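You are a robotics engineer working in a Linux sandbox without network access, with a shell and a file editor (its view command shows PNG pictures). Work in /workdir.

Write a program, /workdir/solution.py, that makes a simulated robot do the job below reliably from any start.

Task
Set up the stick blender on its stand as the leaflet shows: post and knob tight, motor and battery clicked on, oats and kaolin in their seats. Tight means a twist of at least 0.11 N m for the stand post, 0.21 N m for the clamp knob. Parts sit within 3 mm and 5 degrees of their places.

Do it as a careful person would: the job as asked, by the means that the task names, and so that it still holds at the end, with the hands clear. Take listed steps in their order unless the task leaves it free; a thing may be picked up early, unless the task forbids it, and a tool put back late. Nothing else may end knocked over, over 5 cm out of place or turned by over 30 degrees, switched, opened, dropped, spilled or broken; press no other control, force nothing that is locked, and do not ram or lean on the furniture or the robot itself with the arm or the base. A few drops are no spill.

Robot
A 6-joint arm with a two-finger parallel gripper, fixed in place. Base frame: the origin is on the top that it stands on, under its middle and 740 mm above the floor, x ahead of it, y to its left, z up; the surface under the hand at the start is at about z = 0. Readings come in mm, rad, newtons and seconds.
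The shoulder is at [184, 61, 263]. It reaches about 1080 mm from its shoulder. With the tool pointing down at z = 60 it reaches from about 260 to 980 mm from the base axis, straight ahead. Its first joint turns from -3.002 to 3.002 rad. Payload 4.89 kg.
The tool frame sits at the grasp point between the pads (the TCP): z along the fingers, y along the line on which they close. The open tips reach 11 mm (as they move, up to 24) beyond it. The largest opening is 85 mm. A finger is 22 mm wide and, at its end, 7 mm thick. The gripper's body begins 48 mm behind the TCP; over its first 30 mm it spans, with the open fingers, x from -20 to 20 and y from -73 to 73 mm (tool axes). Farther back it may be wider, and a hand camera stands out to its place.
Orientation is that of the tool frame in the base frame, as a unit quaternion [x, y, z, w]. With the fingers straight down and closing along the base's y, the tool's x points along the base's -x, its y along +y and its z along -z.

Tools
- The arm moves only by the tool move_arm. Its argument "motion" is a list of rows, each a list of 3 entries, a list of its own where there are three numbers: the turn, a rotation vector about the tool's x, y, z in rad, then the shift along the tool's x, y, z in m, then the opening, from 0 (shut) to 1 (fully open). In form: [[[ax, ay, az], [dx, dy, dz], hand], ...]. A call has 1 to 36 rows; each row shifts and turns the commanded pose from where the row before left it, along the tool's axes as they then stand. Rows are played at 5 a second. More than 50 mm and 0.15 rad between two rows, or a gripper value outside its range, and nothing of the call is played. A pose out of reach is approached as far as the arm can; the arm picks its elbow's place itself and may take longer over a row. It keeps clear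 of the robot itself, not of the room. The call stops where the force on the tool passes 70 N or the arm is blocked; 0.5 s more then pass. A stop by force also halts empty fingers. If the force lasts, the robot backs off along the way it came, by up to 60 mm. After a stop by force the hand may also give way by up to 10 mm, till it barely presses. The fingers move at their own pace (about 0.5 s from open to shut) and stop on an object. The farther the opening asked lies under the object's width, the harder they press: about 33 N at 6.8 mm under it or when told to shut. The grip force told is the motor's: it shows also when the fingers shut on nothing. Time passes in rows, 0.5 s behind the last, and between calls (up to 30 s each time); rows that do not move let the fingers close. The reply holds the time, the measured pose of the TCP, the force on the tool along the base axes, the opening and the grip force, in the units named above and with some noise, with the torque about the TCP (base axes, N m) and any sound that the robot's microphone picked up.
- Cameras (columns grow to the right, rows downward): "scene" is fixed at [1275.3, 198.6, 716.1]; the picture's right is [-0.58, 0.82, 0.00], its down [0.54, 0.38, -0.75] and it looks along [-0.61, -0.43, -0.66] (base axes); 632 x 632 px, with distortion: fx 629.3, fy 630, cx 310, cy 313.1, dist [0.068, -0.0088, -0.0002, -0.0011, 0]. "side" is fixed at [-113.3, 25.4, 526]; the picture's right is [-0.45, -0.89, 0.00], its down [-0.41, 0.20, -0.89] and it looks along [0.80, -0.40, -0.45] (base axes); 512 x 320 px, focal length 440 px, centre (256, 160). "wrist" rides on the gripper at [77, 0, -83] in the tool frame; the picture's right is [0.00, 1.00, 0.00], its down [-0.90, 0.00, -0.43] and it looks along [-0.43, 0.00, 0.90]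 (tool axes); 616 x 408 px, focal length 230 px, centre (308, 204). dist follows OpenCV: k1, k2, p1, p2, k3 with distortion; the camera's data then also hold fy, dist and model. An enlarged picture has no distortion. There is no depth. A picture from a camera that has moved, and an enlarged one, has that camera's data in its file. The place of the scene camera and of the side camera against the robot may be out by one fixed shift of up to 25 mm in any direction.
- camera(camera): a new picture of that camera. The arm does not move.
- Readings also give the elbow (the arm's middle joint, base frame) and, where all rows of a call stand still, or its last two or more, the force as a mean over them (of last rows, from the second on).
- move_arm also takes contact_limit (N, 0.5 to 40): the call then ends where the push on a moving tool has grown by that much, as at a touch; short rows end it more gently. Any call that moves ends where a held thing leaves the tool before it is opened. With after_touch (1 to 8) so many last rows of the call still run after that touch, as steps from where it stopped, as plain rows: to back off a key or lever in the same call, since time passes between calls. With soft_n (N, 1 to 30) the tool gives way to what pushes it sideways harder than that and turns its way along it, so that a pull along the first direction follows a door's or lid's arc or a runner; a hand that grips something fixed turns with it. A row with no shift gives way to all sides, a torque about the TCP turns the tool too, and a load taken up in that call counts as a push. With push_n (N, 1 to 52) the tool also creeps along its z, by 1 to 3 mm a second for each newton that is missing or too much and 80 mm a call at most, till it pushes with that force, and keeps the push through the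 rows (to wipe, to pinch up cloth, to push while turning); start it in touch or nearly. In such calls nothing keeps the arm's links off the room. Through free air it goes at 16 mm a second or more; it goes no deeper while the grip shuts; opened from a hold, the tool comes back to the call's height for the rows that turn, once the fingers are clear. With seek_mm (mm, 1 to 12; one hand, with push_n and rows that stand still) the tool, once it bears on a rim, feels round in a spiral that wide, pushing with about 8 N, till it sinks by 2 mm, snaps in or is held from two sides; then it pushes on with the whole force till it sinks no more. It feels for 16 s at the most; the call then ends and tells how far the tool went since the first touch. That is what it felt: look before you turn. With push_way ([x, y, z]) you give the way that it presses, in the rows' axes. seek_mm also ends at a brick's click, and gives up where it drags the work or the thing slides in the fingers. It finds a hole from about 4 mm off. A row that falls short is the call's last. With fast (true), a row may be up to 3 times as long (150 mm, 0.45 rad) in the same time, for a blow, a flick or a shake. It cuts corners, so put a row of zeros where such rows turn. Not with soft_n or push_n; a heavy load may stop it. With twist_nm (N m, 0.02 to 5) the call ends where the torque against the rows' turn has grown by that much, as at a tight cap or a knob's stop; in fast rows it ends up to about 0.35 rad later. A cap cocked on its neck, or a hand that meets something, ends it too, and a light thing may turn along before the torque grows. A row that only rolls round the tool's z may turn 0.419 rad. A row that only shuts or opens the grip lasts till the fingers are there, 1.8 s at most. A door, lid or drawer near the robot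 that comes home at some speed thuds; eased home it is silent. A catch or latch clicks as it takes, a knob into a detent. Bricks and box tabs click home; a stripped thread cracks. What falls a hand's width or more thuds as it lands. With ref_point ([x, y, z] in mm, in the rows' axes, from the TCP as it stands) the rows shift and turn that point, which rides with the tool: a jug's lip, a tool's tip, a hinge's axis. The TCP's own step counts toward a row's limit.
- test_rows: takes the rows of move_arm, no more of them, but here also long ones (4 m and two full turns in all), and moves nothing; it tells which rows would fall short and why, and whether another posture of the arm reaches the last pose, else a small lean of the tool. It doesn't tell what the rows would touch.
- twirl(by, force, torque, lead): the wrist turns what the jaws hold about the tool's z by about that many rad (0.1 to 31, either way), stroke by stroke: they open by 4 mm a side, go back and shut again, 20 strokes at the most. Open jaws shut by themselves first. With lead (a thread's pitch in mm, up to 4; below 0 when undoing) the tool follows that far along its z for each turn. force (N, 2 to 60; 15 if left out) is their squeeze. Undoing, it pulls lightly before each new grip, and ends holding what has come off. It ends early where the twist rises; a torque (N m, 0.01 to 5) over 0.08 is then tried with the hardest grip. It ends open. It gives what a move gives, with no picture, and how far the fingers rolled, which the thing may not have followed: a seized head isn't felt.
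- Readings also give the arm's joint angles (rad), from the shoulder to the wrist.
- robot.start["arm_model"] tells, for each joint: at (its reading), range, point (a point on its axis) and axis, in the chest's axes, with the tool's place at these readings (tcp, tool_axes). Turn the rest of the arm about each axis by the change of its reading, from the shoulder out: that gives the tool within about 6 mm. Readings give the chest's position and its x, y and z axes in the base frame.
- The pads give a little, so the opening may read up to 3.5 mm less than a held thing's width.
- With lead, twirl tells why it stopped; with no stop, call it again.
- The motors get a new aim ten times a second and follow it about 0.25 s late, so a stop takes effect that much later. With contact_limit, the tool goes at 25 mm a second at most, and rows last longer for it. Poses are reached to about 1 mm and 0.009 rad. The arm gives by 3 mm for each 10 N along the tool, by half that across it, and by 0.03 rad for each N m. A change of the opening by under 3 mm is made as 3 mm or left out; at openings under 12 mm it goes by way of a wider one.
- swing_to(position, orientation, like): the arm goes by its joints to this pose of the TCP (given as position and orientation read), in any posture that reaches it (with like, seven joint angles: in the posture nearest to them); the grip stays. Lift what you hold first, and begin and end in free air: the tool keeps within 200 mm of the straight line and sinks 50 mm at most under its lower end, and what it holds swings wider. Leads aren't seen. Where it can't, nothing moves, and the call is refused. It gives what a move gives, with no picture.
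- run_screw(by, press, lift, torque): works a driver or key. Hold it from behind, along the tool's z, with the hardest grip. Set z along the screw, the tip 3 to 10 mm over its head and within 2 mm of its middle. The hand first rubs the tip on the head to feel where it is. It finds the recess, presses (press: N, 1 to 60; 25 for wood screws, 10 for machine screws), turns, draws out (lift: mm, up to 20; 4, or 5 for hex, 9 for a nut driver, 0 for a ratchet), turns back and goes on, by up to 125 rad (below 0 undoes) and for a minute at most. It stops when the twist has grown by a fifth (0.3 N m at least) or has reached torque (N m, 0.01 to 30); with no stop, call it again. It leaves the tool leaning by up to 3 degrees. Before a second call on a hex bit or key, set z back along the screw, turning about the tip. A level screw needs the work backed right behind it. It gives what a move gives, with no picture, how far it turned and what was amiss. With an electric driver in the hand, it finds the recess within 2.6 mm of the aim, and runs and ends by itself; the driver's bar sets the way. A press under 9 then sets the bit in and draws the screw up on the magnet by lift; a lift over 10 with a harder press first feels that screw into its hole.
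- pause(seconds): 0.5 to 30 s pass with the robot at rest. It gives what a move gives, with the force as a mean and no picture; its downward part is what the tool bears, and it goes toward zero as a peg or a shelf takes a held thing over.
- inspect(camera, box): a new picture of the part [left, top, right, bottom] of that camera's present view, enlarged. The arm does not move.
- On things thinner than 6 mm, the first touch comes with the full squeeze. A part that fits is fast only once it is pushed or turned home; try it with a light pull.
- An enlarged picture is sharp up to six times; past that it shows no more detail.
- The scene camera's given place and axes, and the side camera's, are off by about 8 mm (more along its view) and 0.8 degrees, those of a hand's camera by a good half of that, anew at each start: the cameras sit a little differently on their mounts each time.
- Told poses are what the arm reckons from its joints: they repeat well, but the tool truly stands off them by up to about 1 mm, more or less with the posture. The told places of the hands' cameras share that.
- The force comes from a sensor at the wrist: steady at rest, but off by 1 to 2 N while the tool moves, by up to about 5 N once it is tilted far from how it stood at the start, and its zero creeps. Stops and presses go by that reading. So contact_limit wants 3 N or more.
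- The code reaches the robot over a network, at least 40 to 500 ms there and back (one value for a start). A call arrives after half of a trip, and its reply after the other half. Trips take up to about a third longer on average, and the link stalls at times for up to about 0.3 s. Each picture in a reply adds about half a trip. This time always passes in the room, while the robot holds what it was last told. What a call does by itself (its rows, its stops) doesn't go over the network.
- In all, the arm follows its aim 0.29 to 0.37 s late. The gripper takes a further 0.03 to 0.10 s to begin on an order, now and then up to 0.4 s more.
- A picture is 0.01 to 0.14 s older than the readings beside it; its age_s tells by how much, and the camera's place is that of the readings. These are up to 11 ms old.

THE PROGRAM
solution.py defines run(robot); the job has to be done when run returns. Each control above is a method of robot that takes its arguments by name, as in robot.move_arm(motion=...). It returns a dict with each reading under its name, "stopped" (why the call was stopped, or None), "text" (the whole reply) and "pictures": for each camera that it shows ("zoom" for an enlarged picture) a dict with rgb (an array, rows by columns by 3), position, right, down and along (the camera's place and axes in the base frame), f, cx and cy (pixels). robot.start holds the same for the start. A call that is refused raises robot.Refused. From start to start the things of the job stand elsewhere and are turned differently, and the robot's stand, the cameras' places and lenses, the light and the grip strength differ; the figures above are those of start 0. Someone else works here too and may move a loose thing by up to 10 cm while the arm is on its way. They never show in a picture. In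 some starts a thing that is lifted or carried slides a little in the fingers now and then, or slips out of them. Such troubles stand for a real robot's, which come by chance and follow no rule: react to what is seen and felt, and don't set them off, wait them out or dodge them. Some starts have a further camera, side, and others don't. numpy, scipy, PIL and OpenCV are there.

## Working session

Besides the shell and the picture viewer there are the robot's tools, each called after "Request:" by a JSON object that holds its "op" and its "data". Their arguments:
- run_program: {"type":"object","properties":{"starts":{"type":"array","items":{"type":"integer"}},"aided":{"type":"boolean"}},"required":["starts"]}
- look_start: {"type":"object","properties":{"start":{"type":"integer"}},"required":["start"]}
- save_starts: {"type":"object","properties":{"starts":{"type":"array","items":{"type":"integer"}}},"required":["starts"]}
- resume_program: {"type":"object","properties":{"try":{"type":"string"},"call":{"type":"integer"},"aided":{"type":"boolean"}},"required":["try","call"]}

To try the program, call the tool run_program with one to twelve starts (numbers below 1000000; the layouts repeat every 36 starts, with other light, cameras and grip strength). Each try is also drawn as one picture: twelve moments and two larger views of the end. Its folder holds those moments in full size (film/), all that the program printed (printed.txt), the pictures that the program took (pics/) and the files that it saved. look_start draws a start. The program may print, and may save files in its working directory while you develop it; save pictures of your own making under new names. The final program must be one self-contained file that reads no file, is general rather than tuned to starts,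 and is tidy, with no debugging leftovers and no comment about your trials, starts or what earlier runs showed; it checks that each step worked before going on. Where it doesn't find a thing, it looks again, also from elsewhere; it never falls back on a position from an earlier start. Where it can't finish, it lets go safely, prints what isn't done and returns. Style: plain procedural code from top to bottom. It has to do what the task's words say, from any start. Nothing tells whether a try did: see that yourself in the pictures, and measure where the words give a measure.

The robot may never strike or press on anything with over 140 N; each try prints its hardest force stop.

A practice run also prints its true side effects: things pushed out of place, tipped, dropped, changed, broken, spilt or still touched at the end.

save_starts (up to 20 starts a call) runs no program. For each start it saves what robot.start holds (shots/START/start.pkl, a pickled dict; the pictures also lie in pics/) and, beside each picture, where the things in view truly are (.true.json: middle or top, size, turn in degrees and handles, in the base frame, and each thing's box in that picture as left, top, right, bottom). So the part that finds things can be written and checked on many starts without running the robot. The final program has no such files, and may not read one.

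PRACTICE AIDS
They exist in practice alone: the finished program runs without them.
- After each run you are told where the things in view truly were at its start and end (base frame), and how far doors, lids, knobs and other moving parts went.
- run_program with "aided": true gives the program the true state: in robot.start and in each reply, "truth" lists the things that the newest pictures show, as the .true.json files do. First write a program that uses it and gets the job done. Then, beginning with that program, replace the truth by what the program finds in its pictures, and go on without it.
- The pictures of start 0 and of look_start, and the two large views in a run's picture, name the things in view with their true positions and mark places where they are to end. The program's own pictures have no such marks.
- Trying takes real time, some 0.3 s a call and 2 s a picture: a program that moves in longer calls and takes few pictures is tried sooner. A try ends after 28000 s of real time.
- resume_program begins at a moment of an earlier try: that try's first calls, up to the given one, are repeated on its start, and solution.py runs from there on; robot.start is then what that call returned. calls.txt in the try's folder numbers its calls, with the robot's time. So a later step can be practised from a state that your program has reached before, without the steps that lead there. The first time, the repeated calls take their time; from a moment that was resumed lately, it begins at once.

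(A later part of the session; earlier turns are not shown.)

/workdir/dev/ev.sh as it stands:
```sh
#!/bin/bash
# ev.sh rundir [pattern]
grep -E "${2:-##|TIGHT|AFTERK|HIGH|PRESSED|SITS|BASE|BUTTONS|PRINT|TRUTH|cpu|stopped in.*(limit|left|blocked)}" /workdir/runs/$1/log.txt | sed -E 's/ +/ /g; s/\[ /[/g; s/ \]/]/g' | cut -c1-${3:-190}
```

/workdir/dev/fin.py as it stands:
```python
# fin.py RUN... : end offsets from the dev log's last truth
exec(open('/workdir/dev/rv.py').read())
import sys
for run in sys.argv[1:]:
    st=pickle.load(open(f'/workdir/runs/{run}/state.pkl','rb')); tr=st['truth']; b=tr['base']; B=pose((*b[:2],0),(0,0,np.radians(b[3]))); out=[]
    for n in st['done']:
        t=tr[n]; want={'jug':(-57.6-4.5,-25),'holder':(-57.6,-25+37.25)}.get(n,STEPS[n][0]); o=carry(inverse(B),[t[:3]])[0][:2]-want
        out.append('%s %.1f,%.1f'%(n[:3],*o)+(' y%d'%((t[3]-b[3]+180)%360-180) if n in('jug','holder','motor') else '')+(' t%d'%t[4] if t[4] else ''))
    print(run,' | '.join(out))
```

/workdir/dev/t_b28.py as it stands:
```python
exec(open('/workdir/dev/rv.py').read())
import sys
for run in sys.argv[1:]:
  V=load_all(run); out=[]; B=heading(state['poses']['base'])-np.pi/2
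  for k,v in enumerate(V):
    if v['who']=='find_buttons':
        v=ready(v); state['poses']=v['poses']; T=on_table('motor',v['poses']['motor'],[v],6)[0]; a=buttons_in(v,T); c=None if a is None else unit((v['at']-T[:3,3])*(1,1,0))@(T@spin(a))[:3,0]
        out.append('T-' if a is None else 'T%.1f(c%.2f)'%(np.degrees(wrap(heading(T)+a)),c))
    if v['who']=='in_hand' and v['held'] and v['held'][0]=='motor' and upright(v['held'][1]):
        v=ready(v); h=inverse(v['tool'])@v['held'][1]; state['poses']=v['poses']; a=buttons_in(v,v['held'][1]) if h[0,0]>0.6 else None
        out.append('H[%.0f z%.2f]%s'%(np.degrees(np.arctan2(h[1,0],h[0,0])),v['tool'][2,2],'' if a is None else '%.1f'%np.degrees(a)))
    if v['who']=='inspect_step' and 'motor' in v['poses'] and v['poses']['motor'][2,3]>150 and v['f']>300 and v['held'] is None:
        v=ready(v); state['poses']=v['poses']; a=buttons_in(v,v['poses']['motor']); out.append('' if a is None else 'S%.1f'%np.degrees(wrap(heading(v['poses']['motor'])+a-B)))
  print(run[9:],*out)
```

Request:
{"op": "run_program", "data": {"starts": [30,31,81,86,74,112,59,150,161,166], "aided": true}}

```text
start 30: the program ran to its end; ended at 1375 s after 538 calls; force stops 0; side effects: none; picture: runs/028_start30/film.png
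truly, at the start (base frame, mm): blender stand base middle [743.0, -272.0, 15.0], turned -179.0 degrees; blending jug middle [995.0, -368.0, 60.0], turned -165.0 degrees; stand blender shaft middle [930.0, -192.0, 90.0], turned -174.0 degrees; splash lid middle [544.0, -384.0, 17.0], turned -179.0 degrees; holder arm middle [624.0, -80.0, 7.0], turned -73.0 degrees; oats dose jar middle [412.0, -544.0, 28.0], turned 63.0 degrees; kaolin dose jar middle [389.0, -263.0, 28.0], turned 2.0 degrees; stand post middle [379.0, -364.0, 13.0], turned -42.0 degrees; clamp knob middle [465.0, -143.0, 11.0], turned -99.0 degrees; blender motor middle [1066.0, -165.0, 23.0], turned -113.0 degrees; battery pack middle [483.0, -233.0, 22.0], turned 139.0 degrees
truly, at the end (base frame, mm): blender stand base middle [743.0, -272.0, 15.0], turned -180.0 degrees; blending jug middle [807.0, -246.0, 76.0], turned -180.0 degrees; stand blender shaft middle [801.0, -247.0, 110.0], turned 171.0 degrees; splash lid middle [802.0, -247.0, 147.0], turned -164.0 degrees; holder arm middle [801.0, -284.0, 171.0], turned 180.0 degrees; oats dose jar middle [663.0, -236.0, 44.0], turned 168.0 degrees; kaolin dose jar middle [663.0, -318.0, 44.0], turned 3.0 degrees; stand post middle [801.0, -332.0, 104.0], turned 135.0 degrees; clamp knob middle [801.0, -332.0, 189.0], turned -128.0 degrees; blender motor middle [801.0, -247.0, 244.0], turned -178.0 degrees; battery pack middle [801.0, -247.0, 313.0], turned 155.0 degrees
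truly, parts that move: light switch rocker turns from -7 (shut) to 7 (open) degrees: 7 at the start, 7 to 7 on the way, 7 at the end
The blender is set up.

start 31: the program ran to its end; ended at 1369 s after 540 calls; force stops 0; side effects: none; picture: runs/028_start31/film.png
truly, at the start (base frame, mm): blender stand base middle [597.0, -318.0, 15.0], turned 180.0 degrees; blending jug middle [822.0, -371.0, 60.0], turned 102.0 degrees; stand blender shaft middle [827.0, -170.0, 90.0], turned 173.0 degrees; splash lid middle [379.0, -419.0, 17.0], turned 179.0 degrees; holder arm middle [358.0, -308.0, 7.0], turned 88.0 degrees; oats dose jar middle [395.0, -221.0, 28.0], turned -32.0 degrees; kaolin dose jar middle [488.0, -135.0, 28.0], turned 74.0 degrees; stand post middle [178.0, -320.0, 13.0], turned 1.0 degrees; clamp knob middle [500.0, -455.0, 11.0], turned -63.0 degrees; blender motor middle [618.0, -106.0, 23.0], turned -56.0 degrees; battery pack middle [355.0, -140.0, 22.0], turned -30.0 degrees; letter a block middle [155.0, -183.0, 12.0], turned 180.0 degrees; letter n block middle [155.0, -248.0, 12.0], turned -90.0 degrees; letter t block middle [100.0, -183.0, 12.0], turned 180.0 degrees
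truly, at the end (base frame, mm): blender stand base middle [597.0, -318.0, 15.0], turned 180.0 degrees; blending jug middle [661.0, -293.0, 76.0], turned 180.0 degrees; stand blender shaft middle [655.0, -293.0, 110.0], turned 143.0 degrees; splash lid middle [654.0, -293.0, 147.0], turned -133.0 degrees; holder arm middle [654.0, -330.0, 171.0], turned -180.0 degrees; oats dose jar middle [517.0, -281.0, 44.0], turned 102.0 degrees; kaolin dose jar middle [517.0, -363.0, 44.0], turned 29.0 degrees; stand post middle [655.0, -378.0, 104.0], turned 161.0 degrees; clamp knob middle [655.0, -378.0, 189.0], turned -63.0 degrees; blender motor middle [655.0, -293.0, 244.0], turned -180.0 degrees; battery pack middle [655.0, -293.0, 313.0], turned -30.0 degrees
truly, parts that move: light switch rocker turns from -7 (shut) to 7 (open) degrees: 7 at the start, 7 to 7 on the way, 7 at the end
The blender is set up.

start 81: the program ran to its end; ended at 1323 s after 521 calls; force stops 0; side effects: none; picture: runs/028_start81/film.png
truly, at the start (base frame, mm): blender stand base middle [638.0, -251.0, 15.0], turned 4.0 degrees; blending jug middle [866.0, -323.0, 60.0], turned 71.0 degrees; stand blender shaft middle [856.0, -168.0, 90.0], turned -178.0 degrees; splash lid middle [430.0, -363.0, 17.0], turned 180.0 degrees; holder arm middle [405.0, -235.0, 7.0], turned 96.0 degrees; oats dose jar middle [325.0, -465.0, 28.0], turned -85.0 degrees; kaolin dose jar middle [345.0, -139.0, 28.0], turned 99.0 degrees; stand post middle [241.0, -313.0, 13.0], turned -74.0 degrees; clamp knob middle [491.0, -87.0, 11.0], turned -130.0 degrees; blender motor middle [731.0, -59.0, 23.0], turned 152.0 degrees; battery pack middle [598.0, -111.0, 22.0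], turned 115.0 degrees; letter a block middle [205.0, -133.0, 12.0], turned 180.0 degrees; letter n block middle [205.0, -198.0, 12.0], turned -90.0 degrees; blender stand leaflet middle [655.0, -542.0, 133.0], turned 180.0 degrees
truly, at the end (base frame, mm): blender stand base middle [637.0, -250.0, 15.0], turned 4.0 degrees; blending jug middle [578.0, -279.0, 76.0], turned 3.0 degrees; stand blender shaft middle [583.0, -278.0, 110.0], turned 153.0 degrees; splash lid middle [584.0, -279.0, 147.0], turned -163.0 degrees; holder arm middle [580.0, -241.0, 171.0], turned 5.0 degrees; oats dose jar middle [720.0, -280.0, 44.0], turned -172.0 degrees; kaolin dose jar middle [715.0, -199.0, 44.0], turned -168.0 degrees; stand post middle [576.0, -194.0, 104.0], turned 110.0 degrees; clamp knob middle [576.0, -194.0, 189.0], turned -169.0 degrees; blender motor middle [583.0, -278.0, 244.0], turned 1.0 degrees; battery pack middle [583.0, -278.0, 313.0], turned 133.0 degrees
truly, parts that move: light switch rocker turns from -7 (shut) to 7 (open) degrees: 7 at the start, 7 to 7 on the way, 7 at the end
The blender is set up.

start 86: the program ran to its end; ended at 1454 s after 547 calls; force stops 0; side effects: none; picture: runs/028_start86/film.png
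truly, at the start (base frame, mm): blender stand base middle [766.0, -147.0, 15.0], turned 74.0 degrees; blending jug middle [1006.0, -332.0, 60.0], turned 144.0 degrees; stand blender shaft middle [926.0, -152.0, 90.0], turned 177.0 degrees; splash lid middle [566.0, -356.0, 17.0], turned 171.0 degrees; holder arm middle [579.0, -194.0, 7.0], turned 23.0 degrees; oats dose jar middle [419.0, -336.0, 28.0], turned -160.0 degrees; kaolin dose jar middle [392.0, -224.0, 28.0], turned -161.0 degrees; stand post middle [436.0, -505.0, 13.0], turned 82.0 degrees; clamp knob middle [585.0, -32.0, 11.0], turned -105.0 degrees; blender motor middle [1063.0, -67.0, 23.0], turned -124.0 degrees; battery pack middle [365.0, -96.0, 22.0], turned -180.0 degrees; letter a block middle [305.0, -133.0, 12.0], turned 180.0 degrees; letter n block middle [305.0, -198.0, 12.0], turned -90.0 degrees
truly, at the end (base frame, mm): blender stand base middle [766.0, -147.0, 15.0], turned 74.0 degrees; blending jug middle [774.0, -215.0, 76.0], turned 74.0 degrees; stand blender shaft middle [775.0, -209.0, 110.0], turned 161.0 degrees; splash lid middle [775.0, -209.0, 147.0], turned -175.0 degrees; holder arm middle [739.0, -198.0, 171.0], turned 74.0 degrees; oats dose jar middle [823.0, -79.0, 44.0], turned -160.0 degrees; kaolin dose jar middle [744.0, -57.0, 44.0], turned -117.0 degrees; stand post middle [692.0, -186.0, 104.0], turned 103.0 degrees; clamp knob middle [692.0, -186.0, 189.0], turned -135.0 degrees; blender motor middle [775.0, -209.0, 244.0], turned 74.0 degrees; battery pack middle [775.0, -209.0, 313.0], turned 104.0 degrees
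The blender is set up.

start 74: the program ran to its end; ended at 1641 s after 665 calls; force stops 0; side effects: none; picture: runs/028_start74/film.png
truly, at the start (base frame, mm): blender stand base middle [600.0, -336.0, 15.0], turned 177.0 degrees; blending jug middle [850.0, -335.0, 60.0], turned 168.0 degrees; stand blender shaft middle [686.0, -104.0, 90.0], turned 143.0 degrees; splash lid middle [377.0, -411.0, 17.0], turned 178.0 degrees; holder arm middle [348.0, -221.0, 7.0], turned 95.0 degrees; oats dose jar middle [164.0, -363.0, 28.0], turned 73.0 degrees; kaolin dose jar middle [536.0, -78.0, 28.0], turned 101.0 degrees; stand post middle [374.0, -144.0, 13.0], turned 154.0 degrees; clamp knob middle [565.0, -184.0, 11.0], turned -49.0 degrees; blender motor middle [922.0, -86.0, 23.0], turned 30.0 degrees; battery pack middle [379.0, -302.0, 22.0], turned 59.0 degrees
truly, at the end (base frame, mm): blender stand base middle [600.0, -337.0, 15.0], turned 177.0 degrees; blending jug middle [664.0, -314.0, 76.0], turned 177.0 degrees; stand blender shaft middle [658.0, -314.0, 110.0], turned 125.0 degrees; splash lid middle [659.0, -315.0, 147.0], turned -154.0 degrees; holder arm middle [656.0, -351.0, 171.0], turned 177.0 degrees; oats dose jar middle [521.0, -296.0, 44.0], turned -4.0 degrees; kaolin dose jar middle [518.0, -378.0, 44.0], turned 54.0 degrees; stand post middle [654.0, -399.0, 104.0], turned -144.0 degrees; clamp knob middle [654.0, -399.0, 189.0], turned -97.0 degrees; blender motor middle [658.0, -314.0, 244.0], turned 177.0 degrees; battery pack middle [658.0, -314.0, 313.0], turned 88.0 degrees
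truly, parts that move: light switch rocker turns from -7 (shut) to 7 (open) degrees: 7 at the start, 7 to 7 on the way, 7 at the end
the post has left the fingers; trying again
the motor has left the fingers; trying again
The blender is set up.

start 112: the program ran to its end; ended at 1624 s after 568 calls; force stops 0; side effects: none; picture: runs/028_start112/film.png
truly, at the start (base frame, mm): blender stand base middle [633.0, -282.0, 15.0], turned -93.0 degrees; blending jug middle [859.0, -326.0, 60.0], turned -164.0 degrees; stand blender shaft middle [807.0, -128.0, 90.0], turned -157.0 degrees; splash lid middle [417.0, -412.0, 17.0], turned -178.0 degrees; holder arm middle [454.0, -304.0, 7.0], turned 94.0 degrees; oats dose jar middle [280.0, -288.0, 28.0], turned 37.0 degrees; kaolin dose jar middle [452.0, -225.0, 28.0], turned 162.0 degrees; stand post middle [304.0, -464.0, 13.0], turned 145.0 degrees; clamp knob middle [523.0, -106.0, 11.0], turned -22.0 degrees; blender motor middle [947.0, -76.0, 23.0], turned -151.0 degrees; battery pack middle [385.0, 3.0, 22.0], turned -75.0 degrees
truly, at the end (base frame, mm): blender stand base middle [633.0, -282.0, 15.0], turned -93.0 degrees; blending jug middle [612.0, -219.0, 76.0], turned -92.0 degrees; stand blender shaft middle [611.0, -224.0, 110.0], turned -178.0 degrees; splash lid middle [611.0, -224.0, 147.0], turned -150.0 degrees; holder arm middle [648.0, -226.0, 171.0], turned -92.0 degrees; oats dose jar middle [593.0, -361.0, 44.0], turned 3.0 degrees; kaolin dose jar middle [675.0, -365.0, 44.0], turned 160.0 degrees; stand post middle [696.0, -228.0, 104.0], turned -113.0 degrees; clamp knob middle [696.0, -228.0, 189.0], turned -37.0 degrees; blender motor middle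 [611.0, -224.0, 244.0], turned -93.0 degrees; battery pack middle [611.0, -224.0, 313.0], turned -108.0 degrees
truly, parts that move: light switch rocker turns from -7 (shut) to 7 (open) degrees: 7 at the start, 7 to 7 on the way, 7 at the end
the shaft has left the fingers; trying again
The blender is set up.

start 59: the program ran to its end; ended at 1487 s after 545 calls; force stops 0; side effects: none; picture: runs/028_start59/film.png
truly, at the start (base frame, mm): blender stand base middle [751.0, -307.0, 15.0], turned -11.0 degrees; blending jug middle [988.0, -469.0, 60.0], turned 73.0 degrees; stand blender shaft middle [951.0, -216.0, 90.0], turned 171.0 degrees; splash lid middle [519.0, -404.0, 17.0], turned -177.0 degrees; holder arm middle [476.0, -282.0, 7.0], turned 80.0 degrees; oats dose jar middle [405.0, -125.0, 28.0], turned -89.0 degrees; kaolin dose jar middle [299.0, -364.0, 28.0], turned -1.0 degrees; stand post middle [591.0, -304.0, 13.0], turned -4.0 degrees; clamp knob middle [595.0, -151.0, 11.0], turned -170.0 degrees; blender motor middle [901.0, -95.0, 23.0], turned -65.0 degrees; battery pack middle [366.0, -252.0, 22.0], turned 90.0 degrees
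truly, at the end (base frame, mm): blender stand base middle [751.0, -306.0, 15.0], turned -11.0 degrees; blending jug middle [685.0, -319.0, 76.0], turned -11.0 degrees; stand blender shaft middle [690.0, -320.0, 110.0], turned 145.0 degrees; splash lid middle [690.0, -321.0, 147.0], turned -158.0 degrees; holder arm middle [697.0, -284.0, 171.0], turned -11.0 degrees; oats dose jar middle [823.0, -358.0, 44.0], turned -130.0 degrees; kaolin dose jar middle [840.0, -277.0, 44.0], turned 56.0 degrees; stand post middle [706.0, -236.0, 104.0], turned 64.0 degrees; clamp knob middle [706.0, -236.0, 189.0], turned 133.0 degrees; blender motor middle [690.0, -320.0, 244.0], turned -11.0 degrees; battery pack middle [690.0, -320.0, 313.0], turned 93.0 degrees
truly, parts that move: light switch rocker turns from -7 (shut) to 7 (open) degrees: 7 at the start, 7 to 7 on the way, 7 at the end
The blender is set up.

start 150: the program ran to its end; ended at 1485 s after 525 calls; force stops 0; side effects: none; picture: runs/028_start150/film.png
truly, at the start (base frame, mm): blender stand base middle [788.0, -305.0, 15.0], turned 92.0 degrees; blending jug middle [1023.0, -336.0, 60.0], turned -152.0 degrees; stand blender shaft middle [1017.0, -136.0, 90.0], turned 161.0 degrees; splash lid middle [619.0, -370.0, 17.0], turned 175.0 degrees; holder arm middle [603.0, -53.0, 7.0], turned 118.0 degrees; oats dose jar middle [470.0, -411.0, 28.0], turned -157.0 degrees; kaolin dose jar middle [590.0, -158.0, 28.0], turned -50.0 degrees; stand post middle [852.0, -27.0, 13.0], turned 29.0 degrees; clamp knob middle [718.0, -66.0, 11.0], turned -143.0 degrees; blender motor middle [891.0, -122.0, 23.0], turned 18.0 degrees; battery pack middle [457.0, -79.0, 22.0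], turned -46.0 degrees
truly, at the end (base frame, mm): blender stand base middle [787.0, -305.0, 15.0], turned 92.0 degrees; blending jug middle [815.0, -367.0, 76.0], turned 92.0 degrees; stand blender shaft middle [815.0, -362.0, 110.0], turned 149.0 degrees; splash lid middle [814.0, -361.0, 147.0], turned 178.0 degrees; holder arm middle [777.0, -363.0, 171.0], turned 92.0 degrees; oats dose jar middle [822.0, -224.0, 44.0], turned 159.0 degrees; kaolin dose jar middle [740.0, -227.0, 44.0], turned -49.0 degrees; stand post middle [729.0, -364.0, 104.0], turned 1.0 degrees; clamp knob middle [729.0, -364.0, 189.0], turned -157.0 degrees; blender motor middle [815.0, -362.0, 244.0], turned 91.0 degrees; battery pack middle [815.0, -362.0, 313.0], turned -164.0 degrees
The blender is set up.

start 161: the program ran to its end; ended at 1246 s after 517 calls; force stops 0; side effects: none; picture: runs/028_start161/film.png
truly, at the start (base frame, mm): blender stand base middle [647.0, -338.0, 15.0], turned 89.0 degrees; blending jug middle [850.0, -363.0, 60.0], turned -91.0 degrees; stand blender shaft middle [818.0, -211.0, 90.0], turned -168.0 degrees; splash lid middle [372.0, -399.0, 17.0], turned 176.0 degrees; holder arm middle [600.0, -124.0, 7.0], turned -112.0 degrees; oats dose jar middle [225.0, -99.0, 28.0], turned 93.0 degrees; kaolin dose jar middle [224.0, -238.0, 28.0], turned 133.0 degrees; stand post middle [365.0, -273.0, 13.0], turned -160.0 degrees; clamp knob middle [499.0, -286.0, 11.0], turned 144.0 degrees; blender motor middle [778.0, -116.0, 23.0], turned -3.0 degrees; battery pack middle [387.0, -139.0, 22.0], turned -157.0 degrees; letter n block middle [155.0, -248.0, 12.0], turned -90.0 degrees; letter a block middle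 [155.0, -183.0, 12.0], turned 180.0 degrees; letter l block middle [100.0, -248.0, 12.0], turned 0.0 degrees; letter t block middle [100.0, -183.0, 12.0], turned 180.0 degrees; lock wedge middle [45.0, -293.0, 11.0], turned 180.0 degrees
truly, at the end (base frame, mm): blender stand base middle [646.0, -338.0, 15.0], turned 88.0 degrees; blending jug middle [671.0, -401.0, 76.0], turned 89.0 degrees; stand blender shaft middle [669.0, -397.0, 110.0], turned 176.0 degrees; splash lid middle [670.0, -397.0, 147.0], turned -170.0 degrees; holder arm middle [632.0, -396.0, 171.0], turned 88.0 degrees; oats dose jar middle [684.0, -259.0, 44.0], turned 166.0 degrees; kaolin dose jar middle [602.0, -256.0, 44.0], turned 26.0 degrees; stand post middle [584.0, -394.0, 104.0], turned -18.0 degrees; clamp knob middle [584.0, -394.0, 189.0], turned 157.0 degrees; blender motor middle [669.0, -397.0, 244.0], turned 90.0 degrees; battery pack middle [669.0, -397.0, 313.0], turned 157.0 degrees
truly, parts that move: light switch rocker turns from -7 (shut) to 7 (open) degrees: 7 at the start, 7 to 7 on the way, 7 at the end
The blender is set up.

start 166: the program ran to its end; ended at 1497 s after 548 calls; force stops 0; side effects: none; picture: runs/028_start166/film.png
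truly, at the start (base frame, mm): blender stand base middle [776.0, -267.0, 15.0], turned -172.0 degrees; blending jug middle [1002.0, -307.0, 60.0], turned 96.0 degrees; stand blender shaft middle [958.0, -142.0, 90.0], turned 163.0 degrees; splash lid middle [546.0, -361.0, 17.0], turned 96.0 degrees; holder arm middle [723.0, -95.0, 7.0], turned -76.0 degrees; oats dose jar middle [404.0, -373.0, 28.0], turned -125.0 degrees; kaolin dose jar middle [560.0, -109.0, 28.0], turned 68.0 degrees; stand post middle [426.0, -182.0, 13.0], turned 6.0 degrees; clamp knob middle [554.0, -223.0, 11.0], turned -78.0 degrees; blender motor middle [1019.0, -48.0, 23.0], turned -11.0 degrees; battery pack middle [296.0, -289.0, 22.0], turned -35.0 degrees; soap stamp leaflet middle [135.0, -467.0, 133.0], turned 180.0 degrees; lock wedge middle [195.0, -243.0, 11.0], turned 180.0 degrees
truly, at the end (base frame, mm): blender stand base middle [776.0, -267.0, 15.0], turned -172.0 degrees; blending jug middle [835.0, -233.0, 76.0], turned -173.0 degrees; stand blender shaft middle [830.0, -235.0, 110.0], turned 155.0 degrees; splash lid middle [831.0, -235.0, 147.0], turned 119.0 degrees; holder arm middle [835.0, -271.0, 171.0], turned -173.0 degrees; oats dose jar middle [692.0, -242.0, 44.0], turned 3.0 degrees; kaolin dose jar middle [704.0, -323.0, 44.0], turned 46.0 degrees; stand post middle [841.0, -319.0, 104.0], turned 69.0 degrees; clamp knob middle [841.0, -319.0, 189.0], turned -100.0 degrees; blender motor middle [830.0, -235.0, 244.0], turned -172.0 degrees; battery pack middle [830.0, -235.0, 313.0], turned -88.0 degrees
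The blender is set up.
```

```bash
cd /workdir; python3 dev/fin.py $(cd runs; ls -d 028*) | sed 's/028_start//; s/ | / /g'; grep -HE "leant|hardest" runs/028*/log.txt | sed -E 's/ +/ /g' | cut -c1-200 | head -5; grep -H "TIGHT" runs/028*/log.txt | grep -v True; dev/ev.sh 028_start81 "BUTTONS|SITS motor|TRUTH motor" 200 | tail -4;  python3 dev/t_b28.py 028_start81 028_start30
```

```text
112 pos 0.4,0.1 jug 0.3,0.7 y1 sha 0.8,-0.0 lid 0.8,-0.0 hol 0.9,-0.2 y1 kno 0.4,0.1 mot 0.8,-0.0 y0 bat 0.8,-0.0 oat 0.4,0.2 kao 0.1,0.2
150 pos 0.7,0.0 jug -0.8,-0.8 y0 sha -0.3,-1.0 lid 0.7,-0.0 hol -0.0,-0.2 y0 kno 0.7,0.0 mot -0.3,-1.0 y-1 bat -0.3,-1.0 oat -0.9,-1.8 kao -1.0,-1.9
161 pos -0.5,0.0 jug 0.0,-2.2 y1 sha -0.6,-0.0 lid -0.5,-1.0 hol -0.9,-0.3 y0 kno -0.5,0.0 mot -0.6,-0.0 y2 bat -0.6,-0.0 oat -0.3,0.8 kao -0.2,0.7
166 pos 0.5,0.5 jug -1.1,-0.5 y-1 sha -0.3,0.8 lid -1.3,1.0 hol -0.3,-0.1 y-1 kno 0.5,0.5 mot -0.3,0.8 y0 bat -0.3,0.8 oat -0.9,-0.4 kao -1.5,-0.7
30 pos -0.4,0.0 jug -1.9,-1.0 y0 sha -0.4,-0.0 lid -1.4,-0.0 hol -0.4,-0.2 y0 kno -0.4,0.0 mot -0.4,-0.0 y2 bat -0.4,-0.0 oat -0.6,-0.0 kao -0.6,-0.1
31 pos -0.4,0.0 jug -1.9,0.0 y0 sha -0.4,0.0 lid 0.6,0.0 hol 0.6,-0.2 y0 kno -0.4,0.0 mot -0.4,0.0 y0 bat -0.4,0.0 oat -0.6,-1.0 kao -0.6,-1.1
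59 pos 0.1,0.1 jug -0.2,-0.4 y0 sha 0.4,-0.4 lid 0.6,-1.4 hol 0.4,-1.0 y0 kno 0.1,0.1 mot 0.4,-0.4 y0 bat 0.4,-0.4 oat -0.0,-1.3 kao 1.2,-0.7
74 pos 0.4,-0.9 jug -0.6,-1.3 y0 sha 0.9,-1.0 lid -0.2,-0.1 hol 0.9,-1.2 y0 kno 0.4,-0.9 mot 0.9,-1.0 y0 bat 0.9,-1.0 oat 0.4,-0.8 kao -0.9,-0.9
81 pos 0.7,0.1 jug 1.2,0.2 y-1 sha 1.8,0.8 lid 2.7,-0.2 hol 1.4,0.7 y1 kno 0.7,0.1 mot 1.8,0.8 y-3 bat 1.8,0.8 oat 0.1,0.3 kao 0.8,-0.7
86 pos -0.3,0.4 jug -1.1,-1.4 y0 sha 0.5,-0.7 lid 0.5,-0.7 hol 1.1,-0.4 y0 kno -0.3,0.4 mot 0.5,-0.7 y0 bat 0.5,-0.7 oat 0.5,-0.0 kao -0.2,-0.1
1032.1 BUTTONS -151.00 [740. -40. 58. -60. 0.]
1100.7 SITS motor True [-1.52 0.37 0.39] [-0.11 0.07 -0.] pose [582.2 -277.84 186.39] truth [583. -278. 244. 2. 0.]
1100.7 SITS motor True [-1.52 0.37 0.39] [-0.11 0.07 -0.] pose [582.2 -277.84 186.39] truth [583. -278. 244. 2. 0.]
1322.8 SITS motor True [-1.52 0.37 0.39] [-0.11 0.07 -0.] pose [582.2 -277.84 186.39] truth [583. -278. 244. 1. 0.]
81 H[-0 z-0.50] T- T- T- T-150.5(c0.85) H[-30 z-1.00]0.5 H[-31 z-1.00]-0.0 H[-31 z-1.00]-0.5  S-6.3   S-120.5 S-142.5          
30 H[-180 z-0.51] T- T67.5(c0.48) T61.5(c0.92) H[30 z-1.00]-1.0 H[31 z-1.00]-0.0 H[31 z-1.00]-0.0 S10.5 S4.0   S9.0 S8.5 S1.0 S0.5       
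```

```bash
cd /workdir; wc -l src/*.py; cat dev/build.sh; diff -r src /tmp/src_028 && echo same
```

```text
   217 src/a_head.py
   167 src/b_room.py
   193 src/c_move.py
   253 src/d_edges.py
   144 src/e_see.py
   431 src/f_find.py
   192 src/g_plan.py
   238 src/h_hand.py
   312 src/i_steps.py
  2147 total
#!/bin/bash
cd /workdir; cat src/*.py "${@/#/dev/}" > solution.py; python3 -m py_compile solution.py
same
```

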